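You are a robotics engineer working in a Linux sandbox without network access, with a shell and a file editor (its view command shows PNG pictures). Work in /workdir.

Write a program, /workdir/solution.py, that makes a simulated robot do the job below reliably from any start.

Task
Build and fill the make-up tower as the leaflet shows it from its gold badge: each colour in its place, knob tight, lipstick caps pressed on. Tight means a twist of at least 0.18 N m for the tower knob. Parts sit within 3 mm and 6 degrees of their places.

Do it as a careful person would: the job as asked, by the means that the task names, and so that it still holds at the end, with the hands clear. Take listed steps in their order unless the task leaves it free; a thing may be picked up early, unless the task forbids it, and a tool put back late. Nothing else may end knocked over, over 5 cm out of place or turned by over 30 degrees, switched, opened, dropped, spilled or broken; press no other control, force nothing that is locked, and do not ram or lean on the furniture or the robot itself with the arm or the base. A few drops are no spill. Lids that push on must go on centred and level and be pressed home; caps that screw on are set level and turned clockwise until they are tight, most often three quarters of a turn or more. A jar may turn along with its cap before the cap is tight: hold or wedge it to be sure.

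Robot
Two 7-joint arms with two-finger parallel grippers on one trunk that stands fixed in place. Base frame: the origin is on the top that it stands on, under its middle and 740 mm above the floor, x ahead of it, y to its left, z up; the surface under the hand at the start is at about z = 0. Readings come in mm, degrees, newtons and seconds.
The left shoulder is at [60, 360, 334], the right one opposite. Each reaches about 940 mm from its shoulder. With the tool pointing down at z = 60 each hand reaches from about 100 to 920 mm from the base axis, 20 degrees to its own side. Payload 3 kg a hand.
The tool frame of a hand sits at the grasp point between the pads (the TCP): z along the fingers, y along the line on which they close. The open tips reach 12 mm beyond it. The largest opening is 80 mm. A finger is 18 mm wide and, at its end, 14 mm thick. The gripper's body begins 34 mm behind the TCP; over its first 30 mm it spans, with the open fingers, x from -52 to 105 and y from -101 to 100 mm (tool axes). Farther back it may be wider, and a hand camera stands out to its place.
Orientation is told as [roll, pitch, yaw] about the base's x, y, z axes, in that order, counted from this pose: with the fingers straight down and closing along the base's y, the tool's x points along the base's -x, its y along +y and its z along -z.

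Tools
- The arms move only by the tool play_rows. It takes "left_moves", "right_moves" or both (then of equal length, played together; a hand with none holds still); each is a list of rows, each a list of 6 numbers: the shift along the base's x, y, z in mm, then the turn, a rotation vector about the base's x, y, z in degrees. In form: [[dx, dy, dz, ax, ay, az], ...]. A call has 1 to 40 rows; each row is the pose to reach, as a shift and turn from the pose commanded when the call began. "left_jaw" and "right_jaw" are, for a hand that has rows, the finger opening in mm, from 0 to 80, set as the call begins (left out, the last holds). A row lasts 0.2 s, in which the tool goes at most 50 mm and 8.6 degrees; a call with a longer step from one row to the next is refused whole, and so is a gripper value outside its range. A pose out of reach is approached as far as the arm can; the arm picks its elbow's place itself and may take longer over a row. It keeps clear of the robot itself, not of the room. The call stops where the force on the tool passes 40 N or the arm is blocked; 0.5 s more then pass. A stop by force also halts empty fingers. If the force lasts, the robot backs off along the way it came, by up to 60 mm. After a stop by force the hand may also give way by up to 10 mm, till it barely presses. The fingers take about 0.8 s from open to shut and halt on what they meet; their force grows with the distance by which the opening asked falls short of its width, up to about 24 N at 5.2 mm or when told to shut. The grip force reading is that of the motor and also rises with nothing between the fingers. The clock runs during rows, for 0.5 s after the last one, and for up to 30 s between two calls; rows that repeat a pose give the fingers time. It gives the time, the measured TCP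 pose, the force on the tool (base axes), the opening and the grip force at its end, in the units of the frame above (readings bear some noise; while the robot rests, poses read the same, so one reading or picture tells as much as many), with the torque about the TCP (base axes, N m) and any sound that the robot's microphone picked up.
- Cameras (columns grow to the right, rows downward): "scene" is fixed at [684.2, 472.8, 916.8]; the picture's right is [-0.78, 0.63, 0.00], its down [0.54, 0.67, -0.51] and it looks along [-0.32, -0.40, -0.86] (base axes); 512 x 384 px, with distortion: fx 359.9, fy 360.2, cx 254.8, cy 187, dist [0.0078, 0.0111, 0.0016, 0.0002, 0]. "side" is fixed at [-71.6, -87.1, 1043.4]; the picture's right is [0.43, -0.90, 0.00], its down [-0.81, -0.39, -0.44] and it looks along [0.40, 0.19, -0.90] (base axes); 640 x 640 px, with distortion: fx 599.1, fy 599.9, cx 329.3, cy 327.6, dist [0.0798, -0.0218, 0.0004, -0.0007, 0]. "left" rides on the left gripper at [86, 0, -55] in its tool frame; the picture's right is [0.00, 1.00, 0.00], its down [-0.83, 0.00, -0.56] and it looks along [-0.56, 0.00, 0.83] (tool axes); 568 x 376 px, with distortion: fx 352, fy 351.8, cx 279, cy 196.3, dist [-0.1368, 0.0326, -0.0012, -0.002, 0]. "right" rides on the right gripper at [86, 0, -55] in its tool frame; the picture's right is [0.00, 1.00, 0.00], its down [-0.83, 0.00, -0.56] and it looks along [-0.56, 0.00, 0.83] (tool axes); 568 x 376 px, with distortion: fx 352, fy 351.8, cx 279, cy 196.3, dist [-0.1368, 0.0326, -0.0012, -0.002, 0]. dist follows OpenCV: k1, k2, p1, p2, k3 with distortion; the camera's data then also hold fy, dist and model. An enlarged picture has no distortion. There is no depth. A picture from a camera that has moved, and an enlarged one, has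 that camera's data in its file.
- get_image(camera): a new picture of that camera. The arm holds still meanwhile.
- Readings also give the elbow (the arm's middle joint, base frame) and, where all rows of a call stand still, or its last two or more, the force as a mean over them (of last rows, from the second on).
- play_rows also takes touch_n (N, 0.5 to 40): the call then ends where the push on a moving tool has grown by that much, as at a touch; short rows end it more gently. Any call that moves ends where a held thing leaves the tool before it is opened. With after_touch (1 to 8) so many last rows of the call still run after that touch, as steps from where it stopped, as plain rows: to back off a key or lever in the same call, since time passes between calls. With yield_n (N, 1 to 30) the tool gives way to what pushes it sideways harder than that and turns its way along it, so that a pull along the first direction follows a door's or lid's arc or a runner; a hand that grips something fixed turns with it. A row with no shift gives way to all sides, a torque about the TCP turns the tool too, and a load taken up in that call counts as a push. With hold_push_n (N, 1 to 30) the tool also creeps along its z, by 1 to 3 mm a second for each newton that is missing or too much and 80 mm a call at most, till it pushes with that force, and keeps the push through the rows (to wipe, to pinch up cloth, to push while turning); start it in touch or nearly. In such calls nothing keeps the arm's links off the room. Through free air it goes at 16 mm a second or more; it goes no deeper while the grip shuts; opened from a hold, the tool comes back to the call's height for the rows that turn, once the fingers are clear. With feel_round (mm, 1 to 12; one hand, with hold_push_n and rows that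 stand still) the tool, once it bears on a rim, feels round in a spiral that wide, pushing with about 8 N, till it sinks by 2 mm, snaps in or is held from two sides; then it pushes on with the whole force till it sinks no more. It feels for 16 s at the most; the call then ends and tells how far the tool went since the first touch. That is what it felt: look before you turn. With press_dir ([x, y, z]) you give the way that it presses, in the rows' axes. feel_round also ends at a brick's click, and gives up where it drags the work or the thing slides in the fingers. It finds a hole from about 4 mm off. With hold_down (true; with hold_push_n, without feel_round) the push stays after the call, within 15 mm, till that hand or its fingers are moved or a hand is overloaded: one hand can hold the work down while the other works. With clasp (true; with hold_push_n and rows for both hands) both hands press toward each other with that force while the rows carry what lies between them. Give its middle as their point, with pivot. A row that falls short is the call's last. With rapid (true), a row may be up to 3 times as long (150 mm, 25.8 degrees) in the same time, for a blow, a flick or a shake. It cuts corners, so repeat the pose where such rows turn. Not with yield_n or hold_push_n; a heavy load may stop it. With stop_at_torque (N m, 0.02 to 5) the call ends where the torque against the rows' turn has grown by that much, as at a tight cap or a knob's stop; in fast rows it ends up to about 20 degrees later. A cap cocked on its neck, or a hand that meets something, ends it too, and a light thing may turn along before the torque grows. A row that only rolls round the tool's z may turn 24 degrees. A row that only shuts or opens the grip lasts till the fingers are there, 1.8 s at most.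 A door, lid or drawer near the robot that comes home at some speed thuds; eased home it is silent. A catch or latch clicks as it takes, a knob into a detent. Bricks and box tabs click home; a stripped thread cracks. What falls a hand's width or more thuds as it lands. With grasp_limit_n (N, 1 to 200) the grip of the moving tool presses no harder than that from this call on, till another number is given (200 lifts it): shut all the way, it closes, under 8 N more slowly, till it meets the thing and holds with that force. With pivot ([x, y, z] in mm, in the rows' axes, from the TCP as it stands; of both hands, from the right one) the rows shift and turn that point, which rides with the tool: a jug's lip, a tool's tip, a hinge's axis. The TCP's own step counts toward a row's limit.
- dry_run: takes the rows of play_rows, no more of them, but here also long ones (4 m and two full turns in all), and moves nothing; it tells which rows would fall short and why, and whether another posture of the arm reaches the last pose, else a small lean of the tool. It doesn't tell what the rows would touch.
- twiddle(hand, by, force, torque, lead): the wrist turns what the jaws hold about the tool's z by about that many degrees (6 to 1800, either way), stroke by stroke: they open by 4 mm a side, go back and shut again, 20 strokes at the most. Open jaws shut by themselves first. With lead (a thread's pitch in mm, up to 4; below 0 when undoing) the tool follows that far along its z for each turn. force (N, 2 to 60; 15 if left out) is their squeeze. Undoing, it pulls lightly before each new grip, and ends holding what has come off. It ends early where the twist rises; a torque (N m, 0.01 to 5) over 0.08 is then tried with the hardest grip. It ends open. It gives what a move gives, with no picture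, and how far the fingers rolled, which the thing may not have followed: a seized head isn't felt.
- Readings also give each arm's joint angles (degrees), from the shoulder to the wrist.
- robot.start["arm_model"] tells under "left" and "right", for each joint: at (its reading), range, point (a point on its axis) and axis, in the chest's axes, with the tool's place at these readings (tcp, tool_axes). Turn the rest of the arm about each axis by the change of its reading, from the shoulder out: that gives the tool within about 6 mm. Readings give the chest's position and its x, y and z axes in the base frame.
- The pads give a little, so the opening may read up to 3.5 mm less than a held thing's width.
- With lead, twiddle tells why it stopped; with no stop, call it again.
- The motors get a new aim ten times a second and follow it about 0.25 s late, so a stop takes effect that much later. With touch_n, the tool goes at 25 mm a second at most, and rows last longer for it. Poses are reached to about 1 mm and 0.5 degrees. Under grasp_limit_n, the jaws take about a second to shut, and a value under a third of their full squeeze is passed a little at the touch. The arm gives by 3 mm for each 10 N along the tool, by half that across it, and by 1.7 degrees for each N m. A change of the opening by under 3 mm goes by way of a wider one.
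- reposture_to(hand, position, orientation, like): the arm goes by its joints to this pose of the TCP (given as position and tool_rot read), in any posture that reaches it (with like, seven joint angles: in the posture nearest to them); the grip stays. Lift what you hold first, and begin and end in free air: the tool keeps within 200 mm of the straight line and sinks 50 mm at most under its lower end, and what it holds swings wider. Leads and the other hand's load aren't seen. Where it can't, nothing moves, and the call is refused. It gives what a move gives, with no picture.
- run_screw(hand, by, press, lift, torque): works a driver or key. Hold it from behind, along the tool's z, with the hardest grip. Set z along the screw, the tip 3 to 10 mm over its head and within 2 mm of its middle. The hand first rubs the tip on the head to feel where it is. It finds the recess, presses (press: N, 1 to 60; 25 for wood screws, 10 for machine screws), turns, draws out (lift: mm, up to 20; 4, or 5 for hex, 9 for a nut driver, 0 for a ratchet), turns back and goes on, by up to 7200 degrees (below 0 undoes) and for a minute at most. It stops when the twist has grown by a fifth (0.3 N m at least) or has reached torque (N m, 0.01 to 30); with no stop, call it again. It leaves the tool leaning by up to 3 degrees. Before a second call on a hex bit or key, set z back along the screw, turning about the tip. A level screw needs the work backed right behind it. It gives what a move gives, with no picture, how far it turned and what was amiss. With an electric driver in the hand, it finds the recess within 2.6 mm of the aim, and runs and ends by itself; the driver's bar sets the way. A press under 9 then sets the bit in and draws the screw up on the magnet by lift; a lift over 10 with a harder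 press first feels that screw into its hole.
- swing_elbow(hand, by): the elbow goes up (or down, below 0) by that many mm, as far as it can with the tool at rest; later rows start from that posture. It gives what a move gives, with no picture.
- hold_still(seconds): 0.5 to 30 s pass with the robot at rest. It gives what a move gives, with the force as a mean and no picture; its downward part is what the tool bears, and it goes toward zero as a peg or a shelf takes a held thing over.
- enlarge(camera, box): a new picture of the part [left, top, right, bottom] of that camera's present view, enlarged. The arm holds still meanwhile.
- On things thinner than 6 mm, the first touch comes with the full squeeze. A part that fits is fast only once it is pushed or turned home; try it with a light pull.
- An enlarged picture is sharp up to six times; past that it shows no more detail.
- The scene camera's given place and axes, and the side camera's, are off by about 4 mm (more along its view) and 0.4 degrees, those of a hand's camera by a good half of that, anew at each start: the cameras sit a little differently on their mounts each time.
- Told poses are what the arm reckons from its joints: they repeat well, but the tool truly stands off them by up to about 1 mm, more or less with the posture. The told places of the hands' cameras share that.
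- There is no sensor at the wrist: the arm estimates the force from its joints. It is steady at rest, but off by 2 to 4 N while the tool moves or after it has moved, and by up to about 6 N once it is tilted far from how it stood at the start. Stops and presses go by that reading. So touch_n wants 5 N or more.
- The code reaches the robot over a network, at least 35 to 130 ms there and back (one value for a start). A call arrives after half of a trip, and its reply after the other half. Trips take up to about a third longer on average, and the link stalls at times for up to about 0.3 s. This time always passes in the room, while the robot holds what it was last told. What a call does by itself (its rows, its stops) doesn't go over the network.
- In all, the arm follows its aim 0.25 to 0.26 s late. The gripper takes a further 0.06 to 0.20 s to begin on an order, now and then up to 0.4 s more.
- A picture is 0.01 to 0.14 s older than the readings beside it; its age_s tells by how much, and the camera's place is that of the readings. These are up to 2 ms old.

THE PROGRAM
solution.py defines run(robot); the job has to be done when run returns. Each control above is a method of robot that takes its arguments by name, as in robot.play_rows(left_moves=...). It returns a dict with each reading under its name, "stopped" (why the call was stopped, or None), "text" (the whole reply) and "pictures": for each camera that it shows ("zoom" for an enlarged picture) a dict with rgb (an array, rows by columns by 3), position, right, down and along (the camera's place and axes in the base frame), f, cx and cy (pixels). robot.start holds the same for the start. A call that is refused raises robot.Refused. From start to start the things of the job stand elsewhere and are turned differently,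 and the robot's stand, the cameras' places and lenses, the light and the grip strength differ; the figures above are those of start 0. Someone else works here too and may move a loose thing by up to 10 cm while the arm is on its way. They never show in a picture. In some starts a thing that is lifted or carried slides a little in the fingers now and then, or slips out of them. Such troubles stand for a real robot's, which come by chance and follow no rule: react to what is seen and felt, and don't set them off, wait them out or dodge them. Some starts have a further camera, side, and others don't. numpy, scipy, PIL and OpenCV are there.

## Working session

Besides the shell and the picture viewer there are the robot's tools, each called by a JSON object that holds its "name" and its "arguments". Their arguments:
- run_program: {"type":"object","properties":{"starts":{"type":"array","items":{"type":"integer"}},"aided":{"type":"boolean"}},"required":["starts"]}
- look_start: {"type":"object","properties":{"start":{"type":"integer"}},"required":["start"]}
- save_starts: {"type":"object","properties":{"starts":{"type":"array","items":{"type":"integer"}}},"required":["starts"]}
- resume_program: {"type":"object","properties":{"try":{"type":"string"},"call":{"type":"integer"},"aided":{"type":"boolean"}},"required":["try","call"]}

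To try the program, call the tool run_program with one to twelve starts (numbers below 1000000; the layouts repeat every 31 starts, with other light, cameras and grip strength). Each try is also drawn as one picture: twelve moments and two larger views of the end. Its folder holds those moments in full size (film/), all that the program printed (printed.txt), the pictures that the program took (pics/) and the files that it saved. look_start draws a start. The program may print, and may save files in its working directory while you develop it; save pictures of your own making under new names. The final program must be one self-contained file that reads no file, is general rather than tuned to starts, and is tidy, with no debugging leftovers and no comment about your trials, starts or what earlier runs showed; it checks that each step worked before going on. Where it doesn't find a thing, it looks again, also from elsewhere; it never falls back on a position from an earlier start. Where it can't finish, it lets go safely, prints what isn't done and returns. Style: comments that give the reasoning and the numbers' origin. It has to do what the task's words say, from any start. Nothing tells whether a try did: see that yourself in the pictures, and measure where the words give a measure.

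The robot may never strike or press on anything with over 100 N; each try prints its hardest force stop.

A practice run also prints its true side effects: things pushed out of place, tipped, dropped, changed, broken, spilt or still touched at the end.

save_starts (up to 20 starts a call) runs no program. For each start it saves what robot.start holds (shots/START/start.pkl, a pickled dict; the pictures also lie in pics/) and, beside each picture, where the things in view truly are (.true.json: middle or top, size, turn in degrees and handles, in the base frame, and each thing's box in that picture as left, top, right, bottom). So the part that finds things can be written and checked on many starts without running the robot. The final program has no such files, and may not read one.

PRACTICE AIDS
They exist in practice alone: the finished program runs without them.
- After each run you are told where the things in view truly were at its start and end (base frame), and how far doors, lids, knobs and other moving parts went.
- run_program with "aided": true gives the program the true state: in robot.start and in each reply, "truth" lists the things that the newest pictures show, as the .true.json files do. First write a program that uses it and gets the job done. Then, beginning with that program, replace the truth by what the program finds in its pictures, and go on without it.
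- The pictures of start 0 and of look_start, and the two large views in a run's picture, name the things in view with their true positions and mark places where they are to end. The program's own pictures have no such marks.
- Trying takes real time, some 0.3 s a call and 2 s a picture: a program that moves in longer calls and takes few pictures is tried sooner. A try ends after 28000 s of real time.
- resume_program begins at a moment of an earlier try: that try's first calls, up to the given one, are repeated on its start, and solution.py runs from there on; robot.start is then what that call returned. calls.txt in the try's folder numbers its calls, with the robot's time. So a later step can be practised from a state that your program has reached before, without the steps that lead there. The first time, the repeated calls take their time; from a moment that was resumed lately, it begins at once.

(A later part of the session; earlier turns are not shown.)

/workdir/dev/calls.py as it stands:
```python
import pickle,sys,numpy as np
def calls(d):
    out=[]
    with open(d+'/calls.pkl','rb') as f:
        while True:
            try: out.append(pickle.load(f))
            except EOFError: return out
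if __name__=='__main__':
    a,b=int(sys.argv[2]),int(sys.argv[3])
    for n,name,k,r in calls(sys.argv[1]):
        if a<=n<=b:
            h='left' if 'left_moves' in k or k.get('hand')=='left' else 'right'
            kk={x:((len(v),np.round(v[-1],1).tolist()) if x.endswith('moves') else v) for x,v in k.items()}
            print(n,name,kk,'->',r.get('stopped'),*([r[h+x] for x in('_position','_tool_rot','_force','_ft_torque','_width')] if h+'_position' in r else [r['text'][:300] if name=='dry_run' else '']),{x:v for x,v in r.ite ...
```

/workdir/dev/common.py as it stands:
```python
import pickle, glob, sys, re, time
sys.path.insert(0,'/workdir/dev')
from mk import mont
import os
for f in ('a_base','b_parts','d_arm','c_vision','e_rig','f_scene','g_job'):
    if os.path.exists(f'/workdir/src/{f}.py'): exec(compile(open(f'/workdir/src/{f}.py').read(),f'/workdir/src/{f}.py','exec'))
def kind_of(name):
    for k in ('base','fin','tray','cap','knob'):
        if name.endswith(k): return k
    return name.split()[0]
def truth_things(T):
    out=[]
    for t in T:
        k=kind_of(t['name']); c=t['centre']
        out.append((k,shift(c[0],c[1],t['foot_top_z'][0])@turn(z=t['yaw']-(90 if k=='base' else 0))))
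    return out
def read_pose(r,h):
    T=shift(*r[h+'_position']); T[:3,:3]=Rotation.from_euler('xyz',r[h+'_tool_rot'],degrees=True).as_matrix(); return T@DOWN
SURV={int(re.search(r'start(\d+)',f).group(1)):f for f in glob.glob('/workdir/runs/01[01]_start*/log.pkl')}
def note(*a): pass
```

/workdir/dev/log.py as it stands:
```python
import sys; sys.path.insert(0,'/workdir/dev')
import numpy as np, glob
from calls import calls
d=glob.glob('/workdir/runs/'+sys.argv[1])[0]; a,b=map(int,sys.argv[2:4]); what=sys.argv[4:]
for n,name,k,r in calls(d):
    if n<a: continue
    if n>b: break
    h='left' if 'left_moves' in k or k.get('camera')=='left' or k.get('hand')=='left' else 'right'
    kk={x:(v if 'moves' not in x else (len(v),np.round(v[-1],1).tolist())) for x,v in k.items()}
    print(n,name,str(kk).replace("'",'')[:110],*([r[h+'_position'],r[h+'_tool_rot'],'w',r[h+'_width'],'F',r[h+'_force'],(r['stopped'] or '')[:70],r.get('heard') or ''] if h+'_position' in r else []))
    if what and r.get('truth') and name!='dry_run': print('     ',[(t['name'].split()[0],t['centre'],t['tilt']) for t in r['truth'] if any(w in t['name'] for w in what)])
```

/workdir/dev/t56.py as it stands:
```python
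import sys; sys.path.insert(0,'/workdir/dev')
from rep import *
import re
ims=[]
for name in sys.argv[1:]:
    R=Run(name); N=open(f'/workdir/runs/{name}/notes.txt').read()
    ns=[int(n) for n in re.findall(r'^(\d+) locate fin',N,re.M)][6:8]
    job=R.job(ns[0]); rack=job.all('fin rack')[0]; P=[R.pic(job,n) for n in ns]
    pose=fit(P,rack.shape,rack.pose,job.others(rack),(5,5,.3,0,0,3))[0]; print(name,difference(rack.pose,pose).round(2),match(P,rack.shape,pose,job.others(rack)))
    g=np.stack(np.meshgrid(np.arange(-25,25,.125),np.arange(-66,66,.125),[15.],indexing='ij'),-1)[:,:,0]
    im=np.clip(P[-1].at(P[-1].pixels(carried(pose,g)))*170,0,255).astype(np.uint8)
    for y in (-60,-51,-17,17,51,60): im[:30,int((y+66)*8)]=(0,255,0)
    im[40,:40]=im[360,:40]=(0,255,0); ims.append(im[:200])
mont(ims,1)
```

```bash
cd /workdir; cat dev/harness.py; cat dev/mock.py; cat dev/t55.py; cat dev/t54.py
```

```text
# ======== development harness
import pickle as _pk, time as _tm, sys as _sys, os as _os
def _fmt(v):
    if isinstance(v,np.ndarray) and v.shape==(4,4): return '<%.1f %.1f %.1f|%.1f%s>'%(*v[:3,3],heading(v),' s%.1f'%slant(v) if slant(v)>.05 else '')
    if isinstance(v,(np.ndarray,list,tuple)): return '['+' '.join(_fmt(x) for x in v)+']'
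    if isinstance(v,(float,np.floating)): return ('%.2f' if abs(v)<3 else '%.1f')%v
    return str(v)
class Proxy:
    def __init__(s,robot,n=0): s.r=robot; s.start=robot.start; s.Refused=robot.Refused; s.n=n; s.last=None; s.npic=0; s.spent=0; s.t0=_tm.time(); s.simt=s.sim0=robot.start.get('time',0)
    def __getattr__(s,name):
        def f(**k):
            if s.simt-s.sim0>LIMIT: raise RuntimeError('time limit')
            t=_tm.time(); r=getattr(s.r,name)(**k); s.spent+=_tm.time()-t; s.n+=1; s.last=r; s.simt=r.get('time',s.simt)
            with open('calls.pkl','ab') as o: _pk.dump((s.n,name,k,r),o)
            return r
        return f
_P=None
def note(*a):
    with open('notes.txt','a') as o: o.write('%d '%_P.n+' '.join(_fmt(x) for x in a)+'\n')
def snapshot(job,tag):
    d=dict(n=_P.n,start={k:v for k,v in _P.start.items() if k not in('pictures','text','truth')},done=len(STEPS)-len(_STEPS),walls=[tuple(w) for w in job.walls],
           things=[dict(kind=t.kind,pose=t.pose,on=job.things.index(t.on) if t.on else None) for t in job.things],
           hands=[{k:((job.things.index(v) if v else None) if k=='load' else v) for k,v in vars(h).items() if k not in('robot','arm','resting')} for h in job.hands])
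    _pk.dump(d,open(f'state_{_P.n:04d}_{tag}.pkl','wb'))
def restore(path):
    import base64; d=_pk.loads(base64.b64decode(path)); _P.start=d['start']; _P.n=d['n']
    job=Job(_P); job.things=[Thing(t['kind'],t['pose']) for t in d['things']]
    for x,t in zip(job.things,d['things']): x.on=None if t['on'] is None else job.things[t['on']]
    job.base=job.all('base')[0]; del _STEPS[:d['done']]; job.walls=[Solid(*w) for w in d.get('walls',[])]
    for h,v in zip(job.hands,d['hands']):
        vars(h).update(v); h.load=job.things[h.load] if h.load is not None else None
    return job
RESUME=None
LIMIT=2000
_STEPS=list(STEPS)
def main(job):
    try: job.build(_STEPS)
    except Trouble as t: print('Stopped:',t,len(_STEPS)); note('STOPPED',t)
    job.withdraw()
_pers=Job.persist; _again=Scene.find_again
def _persist(self,step,*a):
    snapshot(self,step.__name__+'_'+getattr(a[0],'kind','')); return _pers(self,step,*a)
def _find_again(self,lost):
    snapshot(self,'lost%d'%self.things.index(lost)); return _again(self,lost)
Job.persist=_persist; Scene.find_again=_find_again
def run(robot):
    global _P
    _P=Proxy(robot)
    job=restore(RESUME) if RESUME else Job(_P)
    try: main(job)
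    except Exception:
        import traceback; note(traceback.format_exc()); print(traceback.format_exc().splitlines()[-1][:100])
    note('END real',round(_tm.time()-_P.t0),'in calls',round(_P.spent),'sim',_P.simt,'cpu',round(_tm.process_time()))
"""Kinematic stand-in for the robot: python3 dev/mock.py '[0,1]' [blind] [events]"""
import sys,os,json,glob,pickle,time
sys.path.insert(0,'/workdir/dev')
from common import *
PAINTS['paper']=(2,2,2)
class Mock:
    Refused=RuntimeError
    def __init__(s,n,events=None):
        s.start=pickle.load(open(f'/workdir/shots/{n}/start.pkl','rb')); st=s.start; s.rng=rng=np.random.default_rng(n)
        T=[]
        for f in sorted(glob.glob(f'/workdir/shots/{n}/pics/*.true.json')):
            T+=[(k,p) for k,p in truth_things(json.load(open(f))['things']) if k in SHAPES and all(apart(p,q)>5 for _,q in T)]
        s.things=[Thing(k,p) for k,p in T]; fins=[p for k,p in T if k=='fin']
        r=fins[0].copy(); r[:3,3]=np.mean([p[:3,3] for p in fins],0)*[1,1,0]; s.things.append(Thing('fin rack',r))
        s.things.append(Thing('leaflet',shift(640,0,0)))
        L=pickle.load(open('/workdir/dev/layouts.pkl','rb'))
        if n in L: s.things=[Thing(k,p) for k,p in L[n]]
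        s.arm={h:Arm(st['arm_model'][h],shift(*st['chest position'])) for h in HANDS}
        s.fixed=POST+[x for h in HANDS for x in s.arm[h].foot]
        for k in [k for k,v in SOUGHT.items() for _ in range(v.count-sum(t.kind==k for t in s.things))]:
            while True:
                p=shift(rng.uniform(120,520),rng.uniform(-450,100) if k not in POTS else rng.uniform(100,450),0)@turn(z=rng.uniform(0,180)*(k=='wooden rack'))
                pts=carried(p,[[x,0,10] for x in ((-90,-45,0,45,90) if k=='wooden rack' else (0,))])
                if clearance(pts,np.zeros(len(pts)),s.solids(),90)>50: s.things.append(Thing(k,p)); break
        s.pose={h:read_pose(st,h) for h in HANDS}; s.q={h:np.array(st[h+'_joint angles']) for h in HANDS}
        s.w={h:80. for h in HANDS}; s.load={h:None for h in HANDS}; s.n=0; s.t=0; s.rays=None; s.events=events or {}; s.lifts=0; s.screwed=0; s.sunk=0; s.warn=[]
        s.base=next(t for t in s.things if t.kind=='base')
    def solids(s,*skip): return s.fixed+[x for t in s.things if t not in skip for x in t.solids()]
    def reply(s,stopped=None):
        r=dict(stopped=stopped,text='',time=s.t,heard=None)
        for h in HANDS:
            r[h+'_position']=s.pose[h][:3,3].tolist(); r[h+'_tool_rot']=Rotation.from_matrix((s.pose[h]@DOWN)[:3,:3]).as_euler('xyz',degrees=True).tolist()
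            r[h+'_joint angles']=s.q[h].tolist(); r[h+'_width']=s.w[h]; r[h+'_force']=[0,0,0]; r[h+'_ft_torque']=[0,0,.35*bool(s.load[h] and s.load[h][0].kind=='knob' and s.screwed>2200)]; r[h+'_finger_force']=20
        return r
    def follow(s,h,rows):
        q=s.q[h]; out=[]
        for row in rows:
            P=nudged(s.pose[h],np.array(row)); qq,ok=s.arm[h].solve(P[None],q[None],14,False); q=qq[0]
            e=difference(s.arm[h].tool(qq)[0],P); out.append((P,q,np.abs(e).max()<2 and s.arm[h].slack(q)>-1))
        return out
    def dry_run(s,**k):
        s.n+=1; h=next(iter(k))[:-6]; F=s.follow(h,k[h+'_moves']); bad=[o for o in F if not o[2]]
        if bad: s.warn.append(f'{s.n} dry {h} {np.round(bad[0][0][:3,3])} {np.round(bad[0][1])}')
        return dict(text='would fall short' if bad else 'ok',stopped=None)
    def support(s,t):
        if t.kind=='base': return 0
        if apart(t.pose,s.base.pose)>80 or slant(t.pose)>20: return 4*(t.kind=='fin' and any(apart(t.pose,r.pose)<60 for r in s.things if r.kind=='fin rack'))
        return dict(fin=14,tray=70,knob=80,cap=110).get(t.kind,14 if t.kind in POTS else 76)
    def lowest(s,t): return min(edges(x,np.array([0,0,1e3]),4)[:,0,2].min() for x in t.solids())
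    def play_rows(s,**k):
        s.n+=1; stopped=None
        for h in HANDS:
            if h+'_moves' not in k: continue
            rows=np.array(k[h+'_moves']); assert len(rows)<=40
            P=[s.pose[h]]+[nudged(s.pose[h],r) for r in rows]; d=np.array([difference(a,b) for a,b in zip(P,P[1:])])
            assert np.linalg.norm(d[:,:3],axis=1).max()<=50,d
            assert all(np.linalg.norm(x[3:])<=8.6 or (np.linalg.norm(x[3:])<=24 and np.linalg.norm(np.cross(x[3:],p[:3,2]))<.5) for x,p in zip(d,P)),d
            if h+'_jaw' in k: s.jaw(h,k[h+'_jaw'])
            for P,q,ok in s.follow(h,rows):
                if not ok: s.warn.append(f'{s.n} {h} short {np.round(P[:3,3])} {np.round(q)}'); break
                up=P[2,3]-s.pose[h][2,3]; roll=difference(s.pose[h],P)[5]; s.pose[h],s.q[h]=P,q; s.t+=.2
                t=s.load[h] and s.load[h][0]
                if t and t.kind=='knob' and apart(t.pose,s.base.pose)<3 and t.pose[2,3]<82 and s.load[h][2] and P[2,3]<112:
                    s.screwed-=roll
                    if s.screwed>2200 and 'stop_at_torque' in k: stopped='torque'
                    if stopped: break
                    continue
                if not t and s.w[h]<1 and up<0 and 'touch_n' in k:
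                    tips=carried(P,[(x,y,12) for x in(-9,0,9) for y in (-10,0,10)]); tips[:,2]+=30
                    gap=min(cast(p,np.array([[0,0,-1.]]),s.solids())[2][0]-30 for p in tips)
                    if gap<0: s.pose[h]=shift(z=-gap)@P; stopped='touch'; break
                    continue
                if t:
                    if t.kind=='base':
                        for x in s.things:
                            if x is not t and apart(x.pose,t.pose)<80 and x.pose[2,3]>t.pose[2,3]+8: x.pose=P@s.load[h][1]@inverse(t.pose)@x.pose
                    t.pose=P@s.load[h][1]; low=s.lowest(t)-s.support(t)
                    if low<0 and up<0 and ('touch_n' in k or 'hold_push_n' in k):
                        s.pose[h]=shift(z=-low)@P; t.pose=s.pose[h]@s.load[h][1]; stopped='touch' if 'touch_n' in k else None
                    if t.pose[2,3]>60 and s.lifts in s.events and up>0: stopped=s.event(h,s.events.pop(s.lifts))
                b=hand_balls(s.w[h]); near=[x for x in s.things if x is t or distance(P[:3,3],x.solids()[0]._replace(bore=0))<8 or x.kind=='tray' and apart(x.pose,P)<50 and P[2,3]-x.pose[2,3]<45]
                g=clearance(carried(P,b[:,:3]),b[:,3],[TABLE]+s.solids(*near))
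                if g<-.3: s.warn.append(f'{s.n} {h} hit {g:.1f} {np.round(P[:3,3])}')
                if stopped: break
            if s.screwed>2200 and s.load[h] and s.load[h][0].kind=='knob' and abs(rows[-1][5])>3:
                s.sunk+=.3; r=s.reply(stopped); r[h+'_position'][2]-=s.sunk; return r
        s.t+=.5; return s.reply(stopped)
    def event(s,h,e):
        t=s.load[h][0]
        if e=='slide': s.load[h]=(t,shift(z=-8)@t.pose if 0 else inverse(s.pose[h])@shift(z=-8)@t.pose,0); return None
        s.load[h]=None; s.w[h]=0
        while True:
            p=shift(*(t.pose[:2,3]+s.rng.normal(0,50,2)))@turn(z=s.rng.uniform(0,360))
            if clearance(carried(p,[[0,0,10]]),np.zeros(1),s.solids(t),90)>(60 if t.kind in('tray','fin') else 45): break
        t.pose=p@([[np.eye(4)]]+FALLEN.get(t.kind,[]))[e][0]; return 'the held thing left the tool'
    def jaw(s,h,w):
        P=s.pose[h]
        if s.load[h] and w>s.w[h]:
            t=s.load[h][0]; t.pose=shift(z=s.support(t)-s.lowest(t))@t.pose; s.load[h]=None
        if s.load[h]: return
        if w<s.w[h]:
            ys=np.arange(-s.w[h]/2,s.w[h]/2,.1); pts=carried(P,np.c_[0*ys,ys,0*ys+PAD])
            for t in s.things:
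                inside=ys[np.min([distance(pts,x) for x in t.solids()],0)<0]
                if len(inside) and (t.kind in HANDLING or t.kind=='base') and np.ptp(inside)>w:
                    t.pose=P@shift(y=-(inside[0]+inside[-1])/2)@inverse(P)@t.pose; s.load[h]=(t,inverse(P)@t.pose,t.pose[2,3]>60); s.sunk=0; s.w[h]=np.ptp(inside)-.6; s.lifts+=1; return
        s.w[h]=w
    def reposture_to(s,hand,position,orientation,like):
        s.n+=1; s.t+=3; s.pose[hand]=tool_pose(position,0); s.q[hand]=np.array(like); s.warn.append(f'{s.n} repost'); return s.reply()
    def hold_still(s,**k):
        s.n+=1; s.t+=.5; return s.reply()
    def get_image(s,camera):
        s.n+=1; d=dict(s.start['pictures'][camera]); M=shift(86,0,-55); M[:3,:3]=np.column_stack([[0,1,0],[-.8273,0,-.5618],[-.5618,0,.8273]]); P=s.pose[camera]; C=P@M
        d.update(position=C[:3,3],right=C[:3,0],down=C[:3,1],along=C[:3,2])
        if BLIND: d['rgb']=np.full((8,8,3),100,np.uint8); return dict(pictures={camera:d})
        if s.rays is None:
            g=np.stack(np.meshgrid(np.arange(568.),np.arange(376.)),-1).reshape(-1,1,2)
            u=cv2.undistortPoints(g,np.array([[d['f'],0,d['cx']],[0,d['fy'],d['cy']],[0,0,1]]),d['dist'])[:,0]; s.rays=unit(np.c_[u,np.ones(len(u))])
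        w=s.w[camera]/2; S=s.solids()+placed(P,[box((-9,9),(k*w,k*(w+14)),(-34,12)) for k in(-1,1)])
        S+=placed(s.base.pose,[b for a in range(-9,10,3) for b in placed(turn(z=a),[box((86,87.4),(-2.5,2.5),(3,22),'gold')])])
        S=[x._replace(paint='paper') if x.half.max()==215 else x for x in S if np.linalg.norm(x.pose[:3,3]-C[:3,3])<900]
        which,nor,_=cast(C[:3,3],s.rays@C[:3,:3].T,S)
        col=np.nan_to_num(np.array([PAINTS[x.paint] for x in S]+[(1,1,1)]),nan=.3); col[[x.paint=='black' for x in S]+[False]]=.25
        im=col[which]*(.55+.45*nor[:,2:].clip(0)+.08*nor[:,:1])*110
        d['rgb']=np.clip(cv2.GaussianBlur(im.reshape(376,568,3),(0,0),.6)+s.rng.normal(0,1.5,(376,568,3)),0,255).astype(np.uint8)
        return dict(pictures={camera:d})
def _fmt(v):
    if isinstance(v,np.ndarray) and v.shape==(4,4): return '<%.1f %.1f %.1f|%.1f%s>'%(*v[:3,3],heading(v),' s%.1f'%slant(v) if slant(v)>.05 else '')
    if isinstance(v,(np.ndarray,list,tuple)): return '['+' '.join(_fmt(x) for x in v)+']'
    if isinstance(v,(float,np.floating)): return ('%.2f' if abs(v)<3 else '%.1f')%v
    return str(v)
if __name__=='__main__':
    BLIND='blind' in sys.argv; events=eval(sys.argv[-1]) if '{' in sys.argv[-1] else {}
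    import common
    for n in eval(sys.argv[1]):
        R=Mock(n,dict(events)); t0=time.time(); log=open(f'/tmp/mock{n}.txt','w',buffering=1)
        common.note=lambda *a: log.write('%d '%R.n+' '.join(_fmt(x) for x in a)+'\n')
        job=Job(R); Hand.calibrate=lambda s,p:None
        if BLIND:
            exec(open('/workdir/dev/blind.py').read())
        try: job.build(list(STEPS)); job.withdraw(); res='ok'
        except Exception:
            import traceback; res=' '.join(traceback.format_exc().splitlines()[-4::3])[-170:]
        print(n,res,'calls',R.n,'sim',round(R.t),'cpu',round(time.time()-t0),R.warn[:3],flush=True)
import sys; sys.path.insert(0,'/workdir/dev')
import numpy as np, glob, re
from calls import calls
d='/workdir/runs/'+sys.argv[1]; N=open(d+'/notes.txt').read()
want=[int(n) for n,k in re.findall(r'^(\d+) aside',N,re.M) and [(m.group(1),0) for m in re.finditer(r'^(\d+) aside',N,re.M)]]
C={n:(nm,k,{x:v for x,v in r.items() if x!='pictures'}) for n,nm,k,r in calls(d)}
for a in want:
    k=C[a][1]; h='left' if 'left_moves' in k else 'right'; p=np.array(C[a][2][h+'_position']); out=[]
    for n in range(a-2,a+5):
        r=C[n][2]; t=min(r.get('truth') or [],key=lambda t:np.linalg.norm(np.array(t['centre'])-p),default=None)
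        if t and 'fin' in t['name']: out.append('%s t%d w%.0f F%.0f'%(np.round(np.array(t['centre'])-[*p[:2],0]).astype(int).tolist(),t['tilt'],r[h+'_width'],r[h+'_force'][2]))
    if out: print(a,C[a][2][h+'_tool_rot'],' | '.join(out))
import sys; sys.path.insert(0,'/workdir/dev')
import numpy as np, glob, re, os
from calls import calls
for d in sorted(glob.glob('/workdir/runs/02[5-9]_start*')+glob.glob('/workdir/runs/0[3-9]*_start*')):
    if not os.path.exists(d+'/notes.txt') or (len(sys.argv)>1 and not re.search(sys.argv[1],d)): continue
    N=open(d+'/notes.txt').read(); ev=re.findall(r'^(\d+) DROPPED (\w+) <(\S+) (\S+) ([-\d.]+)',N,re.M); gr=[int(x) for x in re.findall(r'^(\d+) grasp',N,re.M)]
    print(os.path.basename(d),'grasps',len(gr),'drops',len(ev))
    if not ev: continue
    C={n:(nm,k,{x:r.get(x) for x in('time','truth','stopped')}) for n,nm,k,r in calls(d)}
    for n,kind,x,y,z in ev:
        n=int(n); g=max([a for a in gr if a<=n],default=min(C)); T=C[n][2]['truth'] or []; m=n+1
        while m in C and not C[m][2]['truth']: m+=1
        T2=C[m][2]['truth'] if m in C else T
        b=[t['centre'] for t in T if 'base' in t['name']]; p=np.array([float(x),float(y)])
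        key={'fin':'fin','cap':'cap','tray':'tray'}.get(kind,kind); me=sorted([t for t in T2 or [] if key in t['name']],key=lambda t:np.linalg.norm(np.array(t['centre'][:2])-p))[:1]
        rows=[v for x,v in C[n][1].items() if 'moves' in x]; row=re.search(r'row (\d+)',C[n][2]['stopped'] or '')
        print('   ',n,kind,'calls since grasp',n-g,'t %.1f'%(C[n][2]['time']-C[g][2]['time']),'row',row and row.group(1),'/',rows and len(rows[0]),'z',z,'to tower',b and round(np.linalg.norm(p-b[0][:2])),'->',[(round(np.linalg.norm(np.array(t['centre'][:2])-p)),'r',round(np.linalg.norm(np.array(t['centre'][:2])-b[0][:2])),'z',t['centre'][2],t['tilt']) for t in me])
```

```bash
cd /workdir; export OMP_NUM_THREADS=1; sed -i 's/R.pic(job,n)/R.pic(n,job)/' dev/t56.py; python3 dev/t56.py 031_start33 031_start49 031_start57
```

```text
031_start33 [ 1.4  -1.51 -0.02  0.    0.    0.16] 0.1638486500207937
031_start49 [-3.81 -3.14  0.02  0.    0.    0.34] 0.22577652301958634
031_start57 [ 0.91  2.51  0.01  0.    0.   -0.51] 0.023564292800808684
```

View /workdir/dev/m.png

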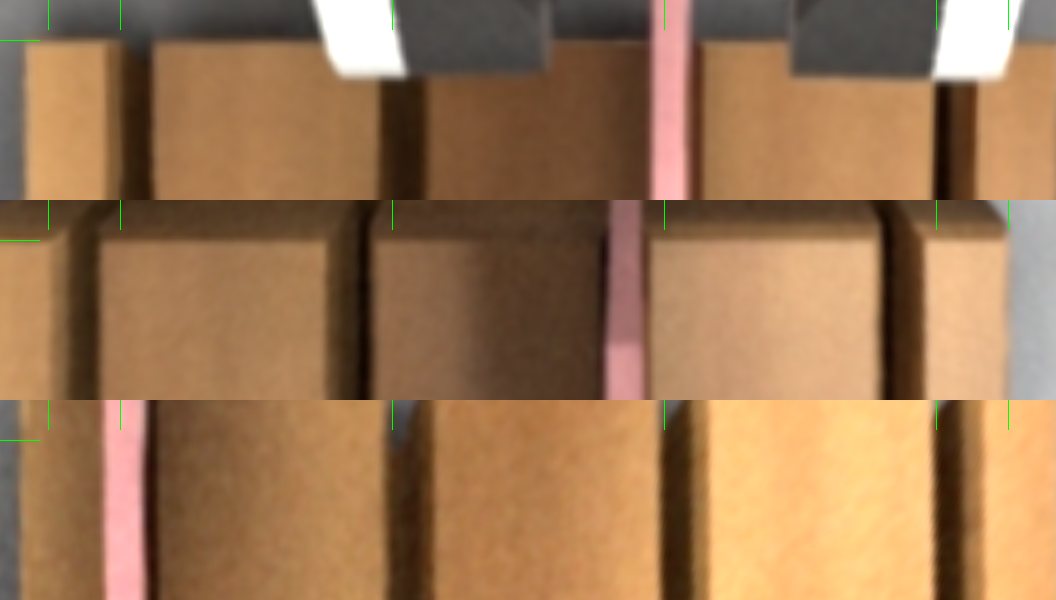

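```bash
cd /workdir; grep -H "plan by_a_spot\|plan by_clearing" runs/02[7-9]_*/notes.txt runs/03*/notes.txt | cut -c6-170; echo; for r in 031_start55 031_start47; do echo $r; grep "plan .* fin\|aside\|TROUBLE\|DROPPED\|TOWER\|badge" runs/$r/notes.txt | head -24 | cut -c1-150; done
```

```text
027_start8/notes.txt:357 plan by_a_spot fin left <435.2 479.9 1.5|90.1 s90.0> 45.0 7.4 2.50 80 [0.71 0.00 0.71]
027_start8/notes.txt:393 plan by_a_spot fin right <455.3 -502.1 1.5|89.6 s90.0> 45.0 7.4 2.86 80 [0.71 -0.00 0.71]
028_start8/notes.txt:357 plan by_a_spot fin left <435.2 479.8 1.5|90.0 s90.0> 45.0 7.4 1.54 80 [0.71 -0.00 0.71]
028_start8/notes.txt:385 plan by_a_spot fin left <481.3 254.5 1.5|-0.2 s90.0> 45.0 7.8 1.44 80 [0.00 0.71 0.71]
028_start8/notes.txt:418 plan by_a_spot fin right <510.4 -502.0 1.5|-89.8 s90.0> 45.0 7.4 2.95 80 [0.71 0.00 0.71]
028_start8/notes.txt:449 plan by_a_spot fin left <480.5 200.8 1.5|0.4 s90.0> 45.0 7.9 1.54 80 [-0.01 0.71 0.71]
028_start8/notes.txt:483 plan by_a_spot black right <389.6 -331.4 19.2|155.7 s90.0> 90.0 1.26 0.83 47 [0.00 0.00 1.00]
029_start41/notes.txt:341 plan by_a_spot pink left <136.0 -227.7 0.0|0.2> 45.0 2.95 0.93 34 [0.50 0.50 0.71]
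029_start50/notes.txt:77 plan by_a_spot fin right <224.1 287.3 4.0|75.3> 15.0 1.40 1.29 80 [0.00 0.00 1.00]
029_start50/notes.txt:107 plan by_a_spot fin right <191.2 296.0 4.0|75.3> 30.0 1.48 3.2 80 [0.00 0.00 1.00]
029_start50/notes.txt:140 plan by_a_spot fin right <479.5 -318.7 1.5|0.1 s90.0> 45.0 7.7 1.47 80 [-0.00 0.71 0.71]
029_start54/notes.txt:387 plan by_a_spot purple left <151.0 265.2 0.0|0.5> 45.0 5.3 1.04 34 [-0.18 -0.68 0.71]
029_start54/notes.txt:388 plan by_a_spot purple left <151.0 265.2 0.0|0.5> 45.0 6.0 1.04 28 [0.19 -0.68 0.71]
029_start54/notes.txt:389 plan by_a_spot purple right <151.0 265.2 0.0|0.5> 30.0 7.9 1.15 28 [0.13 -0.48 0.87]
030_start34/notes.txt:159 plan by_a_spot fin left <247.3 385.3 4.0|98.9> 30.0 3.6 1.44 80 [0.49 0.08 0.87]
030_start34/notes.txt:190 plan by_a_spot fin right <520.7 -278.6 1.5|0.0 s90.0> 45.0 8.2 2.00 80 [-0.00 0.71 0.71]
030_start40/notes.txt:134 plan by_a_spot black right <-14.3 -129.9 19.2|-166.9 s90.0> 90.0 6.5 0.83 47 [-0.69 -0.16 0.71]
030_start40/notes.txt:135 plan by_a_spot black right <-14.3 -129.9 19.2|-166.9 s90.0> 90.0 8.3 0.83 47 [-0.84 -0.20 0.50]
030_start40/notes.txt:490 plan by_a_spot purple right <161.0 -460.4 0.0|0.5> 45.0 2.98 1.15 34 [0.50 -0.50 0.71]
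030_start42/notes.txt:398 plan by_a_spot red left <189.4 -266.8 0.0|0.6> 45.0 1.53 1.10 34 [0.68 0.19 0.71]
030_start44/notes.txt:109 plan by_a_spot fin left <127.0 -18.0 4.0|91.3> 30.0 1.05 1.10 80 [0.00 0.00 1.00]
030_start45/notes.txt:388 plan by_a_spot pink left <522.7 -142.5 10.0|67.8 s90.0> 90.0 2.04 2.17 34 [0.00 0.00 1.00]
030_start45/notes.txt:443 plan by_a_spot red left <180.0 -265.8 0.0|0.5> 45.0 1.98 1.05 34 [0.68 0.19 0.71]
030_start46/notes.txt:110 plan by_a_spot fin left <245.3 377.8 4.0|92.2> 30.0 3.7 1.72 80 [0.50 0.02 0.87]
030_start46/notes.txt:141 plan by_a_spot fin right <441.2 -260.7 1.5|-0.2 s90.0> 60.0 8.2 4.1 80 [0.00 0.00 1.00]
030_start46/notes.txt:170 plan by_a_spot fin right <439.5 -258.7 1.5|-0.1 s90.0> 60.0 8.2 4.1 80 [0.00 0.00 1.00]
030_start46/notes.txt:203 plan by_a_spot fin left <211.4 376.5 4.0|92.2> 45.0 2.87 3.3 80 [0.71 0.03 0.71]
030_start46/notes.txt:235 plan by_a_spot fin right <440.8 -253.6 1.5|-0.2 s90.0> 45.0 7.7 1.48 80 [0.00 0.71 0.71]
030_start48/notes.txt:376 plan by_a_spot purple right <154.2 -472.9 0.0|0.5> 45.0 2.89 0.99 34 [0.50 -0.50 0.71]
030_start54/notes.txt:371 plan by_a_spot purple left <151.0 265.3 0.0|0.5> 45.0 5.3 1.12 34 [-0.18 -0.68 0.71]
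030_start54/notes.txt:372 plan by_a_spot purple left <151.0 265.3 0.0|0.5> 45.0 5.9 1.12 28 [0.19 -0.68 0.71]
030_start54/notes.txt:373 plan by_a_spot purple right <151.0 265.3 0.0|0.5> 30.0 7.9 1.15 28 [0.13 -0.48 0.87]
030_start54/notes.txt:444 plan by_a_spot red left <75.0 -19.3 0.0|0.4> 45.0 2.37 1.12 34 [0.61 -0.35 0.71]
030_start55/notes.txt:405 plan by_a_spot fin right <236.7 284.5 4.0|71.1> 0.00 2.09 1.74 80 [0.00 0.00 1.00]
030_start55/notes.txt:440 plan by_a_spot fin right <204.5 295.5 4.0|71.1> 30.0 1.57 1.19 80 [0.00 0.00 1.00]
030_start55/notes.txt:470 plan by_a_spot fin left <172.4 306.5 4.0|71.1> 60.0 2.41 1.07 80 [0.82 -0.28 0.50]
030_start55/notes.txt:505 plan by_a_spot fin right <439.7 -327.1 1.5|0.3 s90.0> 45.0 7.7 1.76 80 [-0.00 0.71 0.71]
030_start55/notes.txt:523 plan by_a_spot fin right <450.1 -262.8 1.5|-30.2 s90.0> 45.0 9.8 1.76 80 [-0.36 -0.61 0.71]
031_start38/notes.txt:412 plan by_a_spot purple left <244.1 -341.8 0.0|0.5> 30.0 2.28 0.91 34 [0.00 0.00 1.00]
031_start38/notes.txt:592 plan by_a_spot cap right <269.6 -598.0 37.0|1.3 s180.0> 122.0 1.28 8.1 34.6 [0.82 -0.20 0.53]
031_start47/notes.txt:107 plan by_a_spot fin right <204.0 247.0 4.0|56.4> 30.0 1.45 2.10 80 [0.00 0.00 1.00]
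031_start51/notes.txt:270 plan by_a_spot black right <235.7 143.6 19.2|43.5 s90.0> 90.0 4.0 1.01 53.2 [0.00 0.00 1.00]
031_start51/notes.txt:386 plan by_clearing black right <110.7 179.6 0.0|-0.4> 15.0 2.52 0.96 53.2 [0.00 0.00 1.00]
031_start51/notes.txt:444 plan by_a_spot black right <222.1 -350.9 19.2|-111.7 s90.0> 90.0 4.2 1.26 47 [0.26 0.66 0.71]
031_start55/notes.txt:109 plan by_a_spot fin right <204.5 294.9 4.0|71.3> 30.0 1.56 1.19 80 [0.00 0.00 1.00]
031_start55/notes.txt:140 plan by_a_spot fin left <172.3 305.8 4.0|71.3> 60.0 2.41 1.07 80 [0.82 -0.28 0.50]
031_start55/notes.txt:175 plan by_a_spot fin right <441.4 -380.7 1.5|0.4 s90.0> 45.0 7.7 1.76 80 [-0.00 0.71 0.71]
031_start55/notes.txt:210 plan by_a_spot fin right <198.9 160.1 1.5|-0.1 s90.0> 66.0 10.9 1.19 80 [0.00 0.00 1.00]
031_start55/notes.txt:240 plan by_a_spot fin right <440.3 -326.3 1.5|-0.3 s90.0> 45.0 7.7 1.76 80 [0.00 0.71 0.71]
031_start55/notes.txt:271 plan by_a_spot fin right <440.2 -326.8 1.5|-0.4 s90.0> 45.0 7.7 1.76 80 [0.01 0.71 0.71]
031_start55/notes.txt:302 plan by_a_spot fin right <439.5 -376.5 1.5|-0.3 s90.0> 45.0 7.7 1.76 80 [0.00 0.71 0.71]
031_start55/notes.txt:321 plan by_a_spot fin right <440.5 -359.5 1.5|-0.2 s90.0> 45.0 7.7 1.76 80 [0.00 0.71 0.71]
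031_start55/notes.txt:352 plan by_a_spot fin right <441.6 -383.7 1.5|-0.1 s90.0> 45.0 7.7 1.76 80 [0.00 0.71 0.71]
031_start55/notes.txt:443 plan by_clearing black right <137.2 -175.7 0.0|0.3> 45.0 1.82 0.92 34 [0.35 0.61 0.71]
031_start55/notes.txt:575 plan by_a_spot black left <-53.9 485.9 19.2|-91.7 s90.0> 90.0 3.9 1.87 47 [0.02 0.50 0.87]
031_start56/notes.txt:221 plan by_a_spot black left <395.7 7.5 33.0|0.8 s180.0> 122.0 2.15 1.93 53.2 [-0.21 -0.82 0.53]
031_start59/notes.txt:359 plan by_a_spot purple right <174.2 -305.1 0.0|0.4> 45.0 3.3 1.29 34 [0.61 0.36 0.71]
031_start59/notes.txt:361 plan by_a_spot purple right <174.2 -305.1 0.0|0.4> 45.0 3.3 1.29 34 [0.68 0.19 0.71]
031_start59/notes.txt:362 plan by_a_spot purple right <174.2 -305.1 0.0|0.4> 45.0 3.4 1.29 34 [0.50 0.50 0.71]
031_start59/notes.txt:363 plan by_a_spot purple right <174.2 -305.1 0.0|0.4> 45.0 3.4 1.29 34 [0.71 0.01 0.71]
031_start59/notes.txt:364 plan by_a_spot purple right <174.2 -305.1 0.0|0.4> 45.0 3.5 1.29 34 [0.35 0.61 0.71]
031_start59/notes.txt:365 plan by_a_spot purple right <174.2 -305.1 0.0|0.4> 45.0 3.6 1.29 34 [0.68 -0.18 0.71]
031_start59/notes.txt:366 plan by_a_spot purple right <174.2 -305.1 0.0|0.4> 45.0 4.1 1.29 34 [0.18 0.68 0.71]
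031_start59/notes.txt:367 plan by_a_spot purple right <174.2 -305.1 0.0|0.4> 60.0 2.78 1.94 34 [0.43 0.75 0.50]

031_start55
32 badge <293.2 96.8 0.0|-34.0> [0.00 0.70 0.30 0.00] 0.63
32 plan directly fin right <268.9 273.1 4.0|71.3> 0.00 5.0 0.94 11 [0.00 0.00 1.00]
51 TOWER right 20.3 8.0 <293.0 96.4 0.0|55.7> <353.0 46.4 0.0|100.7> 0.00
64 plan directly fin left <236.7 284.0 4.0|71.3> 60.0 12.8 1.61 11 [-0.28 -0.82 0.50]
85 plan directly fin left <204.5 294.9 4.0|71.3> 45.0 17.4 2.08 11 [-0.23 -0.67 0.71]
90 TROUBLE OutOfReach('the left hand has no way there')
90 plan directly fin left <204.5 294.9 4.0|71.3> 45.0 17.5 2.24 11 [-0.23 -0.67 0.71]
92 TROUBLE OutOfReach('the left hand has no way there')
92 TOWER right 21.5 8.0 <354.7 45.6 -0.0|100.6 s0.1> <354.7 45.6 -0.0|10.6 s0.1> 0.00
105 plan directly fin left <204.5 294.9 4.0|71.3> 60.0 13.3 1.52 11 [-0.28 -0.82 0.50]
109 TROUBLE OutOfReach('the left hand has no way there')
109 plan by_a_spot fin right <204.5 294.9 4.0|71.3> 30.0 1.56 1.19 80 [0.00 0.00 1.00]
122 aside [0.50 0.14 -0.09 -0.10 0.11 0.11]
126 plan directly fin right <440.0 -380.0 0.0|0.0> 0.00 1.57 1.11 17 [0.00 0.00 1.00]
130 TROUBLE Lost("the fin isn't where it was")
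140 plan by_a_spot fin left <172.3 305.8 4.0|71.3> 60.0 2.41 1.07 80 [0.82 -0.28 0.50]
153 aside [0.40 -0.54 7.1 -0.04 -0.06 0.02]
157 plan directly fin right <200.0 160.0 0.0|180.0> 0.00 1.36 1.11 17 [0.00 0.00 1.00]
162 TROUBLE Lost("the fin isn't where it was")
175 plan by_a_spot fin right <441.4 -380.7 1.5|0.4 s90.0> 45.0 7.7 1.76 80 [-0.00 0.71 0.71]
187 aside [0.60 0.49 0.29 0.03 0.08 0.12]
191 plan directly fin right <440.0 -380.0 0.0|180.0> 0.00 1.57 1.11 17 [0.00 0.00 1.00]
210 plan by_a_spot fin right <198.9 160.1 1.5|-0.1 s90.0> 66.0 10.9 1.19 80 [0.00 0.00 1.00]
222 aside [0.50 0.21 1.12 -0.03 -0.04 -0.17]
031_start47
35 badge <374.3 -5.0 0.0|0.7> [0.30 0.00 0.67 0.00] 0.59
35 plan directly fin right <288.9 190.6 4.0|56.4> 0.00 3.4 1.09 11 [0.00 0.00 1.00]
56 plan directly fin right <260.6 209.4 4.0|56.4> 0.00 4.3 1.26 11 [0.00 0.00 1.00]
75 plan directly fin right <232.3 228.2 4.0|56.4> 15.0 6.2 0.92 11 [0.14 0.22 0.97]
79 TROUBLE OutOfReach('the right hand has no way there')
79 plan directly fin right <232.3 228.2 4.0|56.4> 15.0 6.4 1.24 11 [0.14 0.22 0.97]
99 plan directly fin left <204.0 247.0 4.0|56.4> 45.0 3.9 1.41 17 [-0.39 -0.59 0.71]
103 TROUBLE OutOfReach('the left hand has no way there')
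103 plan directly fin left <204.0 247.0 4.0|56.4> 60.0 2.99 1.54 17 [0.48 0.72 0.50]
105 TROUBLE OutOfReach('the left hand has no way there')
105 plan directly fin left <204.0 247.0 4.0|56.4> 45.0 4.3 1.41 17 [-0.39 -0.59 0.71]
107 TROUBLE OutOfReach('the left hand has no way there')
107 plan by_a_spot fin right <204.0 247.0 4.0|56.4> 30.0 1.45 2.10 80 [0.00 0.00 1.00]
119 aside [-0.00 0.70 -0.02 0.04 -0.06 0.12]
123 plan directly fin left <320.0 380.0 0.0|0.0> 30.0 1.69 1.57 17 [0.00 0.00 1.00]
211 TROUBLE Lost("the blue pot isn't where it was")
```

```bash
cd /workdir; cat dev/blind.py; cat dev/mockall.sh; cat dev/common.py; cat dev/t47.py; cat dev/build.py
```

```text
def _survey():
    job.things=[Thing(t.kind,t.pose.copy()) for t in R.things]; job.base=job.all('base')[0]
    e=max(448,max(-t.pose[1,3] for t in R.things)+35); job.walls=[box((-2000,2000),(-e-90,-2000),(0,2000)),box((-2000,2000),(max(552,max(t.pose[1,3] for t in R.things)+35)+90,2000),(0,2000)),box((job.all('leaflet')[0].pose[0,3]+145,2000),(-2000,2000),(0,2000))]
    for f in job.all('fin'): f.on=job.all('fin rack')[0]
def _locate(thing,pictures,radius,rise=0): return thing.pose,1
job.orient=lambda p:True; job.survey=_survey; job.locate=_locate; job.see_load=lambda hand:None
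common.fit=lambda p,s,pose,*a,**k:(pose,None)
job.confirm=lambda *a:None
def _again(lost):
    if lost.on: return
    job.things.remove(lost); t=next(t for t in R.things if t.kind==lost.kind and not any(alike(t.pose,x.pose) for x in job.all(t.kind))); job.things.append(Thing(t.kind,t.pose.copy()))
job.find_again=_again
cd /workdir; export OMP_NUM_THREADS=1
python3 dev/mock.py '[0,1,2,3,4,5,6,7,8,9,10,11,12,13,14]' blind > /tmp/m_a.txt 2>&1 &
python3 dev/mock.py '[15,16,17,18,19,20,21,22,23,24,25,26,27,28,29,30]' blind > /tmp/m_b.txt 2>&1; wait
cat /tmp/m_a.txt /tmp/m_b.txt | sed 's/ calls [0-9]* sim/ sim/' | cut -c1-230
import pickle, glob, sys, re, time
sys.path.insert(0,'/workdir/dev')
from mk import mont
import os
for f in ('a_base','b_parts','d_arm','c_vision','e_rig','f_scene','g_job'):
    if os.path.exists(f'/workdir/src/{f}.py'): exec(compile(open(f'/workdir/src/{f}.py').read(),f'/workdir/src/{f}.py','exec'))
def kind_of(name):
    for k in ('base','fin','tray','cap','knob'):
        if name.endswith(k): return k
    return name.split()[0]
def truth_things(T):
    out=[]
    for t in T:
        k=kind_of(t['name']); c=t['centre']
        out.append((k,shift(c[0],c[1],t['foot_top_z'][0])@turn(z=t['yaw']-(90 if k=='base' else 0))))
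    return out
def read_pose(r,h):
    T=shift(*r[h+'_position']); T[:3,:3]=Rotation.from_euler('xyz',r[h+'_tool_rot'],degrees=True).as_matrix(); return T@DOWN
SURV={int(re.search(r'start(\d+)',f).group(1)):f for f in glob.glob('/workdir/runs/01[01]_start*/log.pkl')}
def note(*a): pass
"""Survey regression on logged pictures: python3 dev/t47.py part parts"""
import sys; sys.path.insert(0,'/workdir/dev')
from surv import *
from mock import Mock,_fmt
import common
S=surveys(); names=[k for k in S if not k.startswith(('021','029_start3','029_start44','029_start54'))]
if len(sys.argv)>3: names=[k for k in names if re.search(sys.argv[3],k)]
for name in names[int(sys.argv[1])::int(sys.argv[2])]:
    n=int(name.split('start')[1])%31; R=Mock(n); job=Job(R); P=S[name]; N={}
    common.note=lambda *a: N.setdefault(a[0],[]).append(a[1:])
    it=iter([P,[],[],[]]); job.overview=lambda h,v:next(it); Hand.calibrate=lambda s,p:None
    try: job.survey()
    except Trouble as t: print(name,t); continue
    T=[(k,p) for f in glob.glob(f'/workdir/shots/{n}/pics/*.true.json') for k,p in truth_things(json.load(open(f))['things']) if k in SHAPES] if (json:=__import__('json')) else 0
    miss={k for k,p in T if not any(apart(t.pose,p)<7 for t in job.all(k))}
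    short=[k for k,v in SOUGHT.items() if len(job.all(k))<v.count]
    low={k:round(sorted(s for s,p in v[0][0])[::-1][:SOUGHT[k].count][-1]/SOUGHT[k].least,1) for k,v in N.items() if k in SOUGHT and k!='base' and v[0][0]}
    print(name,'MISS',miss or '',short or '',{k:v for k,v in low.items() if v<1.3},_fmt([w[1:] for w in N['width']]),[round(abs(w.pose[1,3])-w.half[1]-90) for w in job.walls[:2]],flush=True)
import sys
names=['a_base','b_parts','d_arm','c_vision','e_rig','f_scene','g_job']
if len(sys.argv)>1 and sys.argv[1]=='final':
    open('/workdir/solution.py','w').write(''.join(open(f'/workdir/src/{n}.py').read() for n in names))
else:
    extra=sys.argv[1] if len(sys.argv)>1 else ''
    s=''.join(open(f'/workdir/src/{n}.py').read() for n in names)+'\n'+open('/workdir/dev/harness.py').read()+'\n'+(open(extra).read() if extra else '')
    import re,base64
    m=re.search(r"^RESUME='(.*)'",s,re.M)
    if m: s=s.replace(m.group(0),'RESUME=%r'%base64.b64encode(open(m.group(1),'rb').read()))
    open('/workdir/solution.py','w').write(s)
```

```bash
cd /workdir; export OMP_NUM_THREADS=1; for r in 031_start55 031_start47 030_start44 030_start34; do echo $r; python3 dev/t55.py $r; done; python3 dev/log.py 031_start55 119 126 fin | cut -c1-330
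```

```text
031_start55
122 [0.1, -29.9, 90.0] [0, 1, 107] t0 w68 F1 | [0, 1, 57] t0 w68 F3 | [0, 1, 28] t0 w68 F1 | [0, 1, 28] t0 w68 F0 | [0, -16, 22] t39 w80 F0 | [0, -25, 2] t90 w80 F2 | [0, -25, 2] t90 w0 F2
153 [0.0, 60.0, -90.0] [-1, 4, 106] t0 w68 F0 | [-1, 4, 54] t0 w68 F1 | [0, 4, 28] t0 w68 F0 | [-1, 4, 28] t0 w68 F-0 | [-1, -24, 5] t84 w80 F-0 | [-1, -24, 2] t90 w80 F-1 | [-1, -24, 2] t90 w0 F-1
187 [0.0, -45.0, 90.1] [-1, 12, 108] t180 w67 F1 | [-1, 13, 57] t180 w67 F2 | [0, 13, 28] t180 w67 F1 | [-1, 13, 28] t180 w68 F-0 | [-1, 13, 28] t180 w80 F-1 | [-1, 13, 28] t180 w80 F2 | [-1, 13, 28] t180 w0 F1
222 [-0.3, 66.0, 89.5] [0, -14, 107] t1 w67 F2 | [0, -14, 57] t1 w67 F2 | [0, -14, 28] t0 w67 F4 | [0, -14, 28] t0 w68 F3 | [0, 15, 5] t84 w80 F2 | [0, 12, 2] t90 w80 F1 | [0, 12, 2] t90 w0 F1
253 [-0.4, -44.9, 90.2] [0, 13, 107] t0 w67 F1 | [0, 13, 53] t1 w67 F1 | [0, 13, 28] t1 w67 F2 | [0, 13, 28] t1 w68 F0 | [0, 42, 8] t76 w80 F0 | [0, 40, 2] t90 w80 F1 | [0, 40, 2] t90 w0 F1
284 [-0.2, -44.8, 90.1] [0, 14, 107] t3 w67 F1 | [0, 14, 57] t3 w67 F0 | [0, 14, 28] t3 w67 F2 | [0, 14, 28] t3 w68 F2 | [0, -10, 2] t90 w80 F1 | [0, -10, 2] t90 w80 F1 | [0, -10, 2] t90 w0 F0
334 [0.0, -45.1, 90.0] [-1, 14, 107] t180 w67 F2 | [-1, 14, 57] t180 w67 F2 | [0, 14, 28] t180 w67 F2 | [0, 14, 28] t180 w68 F1 | [0, -16, 3] t93 w80 F1 | [0, -16, 2] t90 w80 F1 | [0, -16, 2] t90 w0 F2
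364 [0.0, -44.9, 89.9] [0, 13, 108] t0 w67 F-0 | [-1, 13, 57] t0 w67 F1 | [0, 14, 28] t0 w67 F3 | [-1, 13, 28] t0 w68 F3 | [-1, 13, 28] t0 w80 F2 | [-1, 13, 28] t0 w80 F2 | [-1, 13, 28] t0 w0 F1
031_start47
119 [-0.1, -30.1, 90.2] [-1, 1, 108] t0 w68 F1 | [-1, 1, 58] t0 w68 F1 | [-1, 1, 27] t0 w68 F4 | [-1, 1, 27] t0 w68 F4 | [0, 1, 28] t0 w80 F-0 | [0, 1, 28] t0 w80 F0 | [0, 1, 28] t0 w0 F0
030_start44
030_start34
172 [-0.1, -30.1, -90.0] [0, -1, 108] t0 w68 F-1 | [0, -2, 57] t0 w68 F0 | [0, -1, 27] t0 w68 F5 | [0, -2, 27] t0 w68 F5 | [0, -28, 2] t90 w80 F0 | [0, -28, 2] t90 w80 F-2 | [0, -28, 2] t90 w80 F0
119 dry_run {right_moves: (13, [235.5, -676.1, -84.0, -0.0, 0.0, -70.9])}
120 play_rows {right_moves: (36, [235.5, -676.1, -4.0, -0.0, 0.0, -70.9])} [440.2, -382.3, 122.8] [0.1, -29.9, 90.0] w 67.5 F [1.3, -0.7, 1.3]  
      [('divider', [172.0, 306.0, 32.0], 0), ('divider', [440.0, -381.0, 107.0], 0), ('divider', [347.0, 91.0, 42.0], 0), ('divider', [404.0, 54.0, 42.0], 0)]
121 play_rows {right_moves: (2, [-0.0, 0.1, -50.0, 0.0, -0.0, -0.0])} [439.6, -381.7, 73.0] [0.1, -29.9, 89.9] w 67.5 F [1.1, -0.6, 2.8]  
      [('divider', [172.0, 306.0, 32.0], 0), ('divider', [440.0, -381.0, 57.0], 0), ('divider', [347.0, 91.0, 42.0], 0), ('divider', [404.0, 54.0, 42.0], 0)]
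122 play_rows {right_moves: (12, [0.1, -0.0, -33.0, 0.0, -0.0, -0.0]), touch_n: 7.0} [440.5, -381.6, 42.9] [0.1, -29.9, 90.0] w 67.5 F [1.2, 0.2, 0.8] stopped in row 12 (right hand): the force on the tool changed by as mu 
      [('divider', [172.0, 306.0, 32.0], 0), ('divider', [440.0, -381.0, 28.0], 0), ('divider', [347.0, 91.0, 42.0], 0), ('divider', [404.0, 54.0, 42.0], 0)]
123 play_rows {right_moves: (1, [0.0, 0.0, 0.0, 0.0, 0.0, 0.0]), grasp_limit_n: 2, right_jaw: 0.0} [440.5, -381.6, 42.9] [0.1, -29.9, 90.0] w 68.0 F [1.4, 0.3, 0.3]  
      [('divider', [172.0, 306.0, 32.0], 0), ('divider', [440.0, -381.0, 28.0], 0), ('divider', [347.0, 91.0, 42.0], 0), ('divider', [404.0, 54.0, 42.0], 0)]
124 play_rows {right_moves: (1, [0.0, 0.0, 0.0, 0.0, 0.0, 0.0]), right_jaw: 80.0} [440.5, -381.6, 42.9] [0.1, -29.9, 90.0] w 79.9 F [1.5, 0.2, 0.4]  
      [('divider', [172.0, 306.0, 32.0], 0), ('divider', [441.0, -398.0, 22.0], 39), ('divider', [347.0, 91.0, 42.0], 0), ('divider', [404.0, 54.0, 42.0], 0)]
125 play_rows {right_moves: (6, [0.0, 0.0, 80.0, 0.0, 0.0, 0.0])} [439.7, -381.4, 122.8] [0.1, -29.9, 90.0] w 79.9 F [0.6, -0.2, 1.8]  
      [('divider', [172.0, 306.0, 32.0], 0), ('divider', [441.0, -407.0, 2.0], 90), ('divider', [347.0, 91.0, 42.0], 0), ('divider', [404.0, 54.0, 42.0], 0)]
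126 play_rows {right_moves: (1, [0.0, 0.0, 0.0, 0.0, 0.0, 0.0]), grasp_limit_n: 200, right_jaw: 0.0} [439.8, -381.4, 122.7] [0.1, -29.9, 90.0] w 0.0 F [0.5, 0.4, 2.0]  
      [('divider', [172.0, 306.0, 32.0], 0), ('divider', [441.0, -407.0, 2.0], 90), ('divider', [347.0, 91.0, 42.0], 0), ('divider', [404.0, 54.0, 42.0], 0)]Traceback (most recent call last):
  File "/workdir/dev/t55.py", line 11, in <module>
    if t and 'fin' in t['name']: out.append('%s t%d w%.0f F%.0f'%(np.round(np.array(t['centre'])-[*p[:2],0]).astype(int).tolist(),t['tilt'],r[h+'_width'],r[h+'_force'][2]))
                                                                                                                                            ~^^^^^^^^^^^^
KeyError: 'left_width'
Traceback (most recent call last):
  File "/workdir/dev/t55.py", line 11, in <module>
    if t and 'fin' in t['name']: out.append('%s t%d w%.0f F%.0f'%(np.round(np.array(t['centre'])-[*p[:2],0]).astype(int).tolist(),t['tilt'],r[h+'_width'],r[h+'_force'][2]))
                                                                                                                                            ~^^^^^^^^^^^^
KeyError: 'right_width'
```

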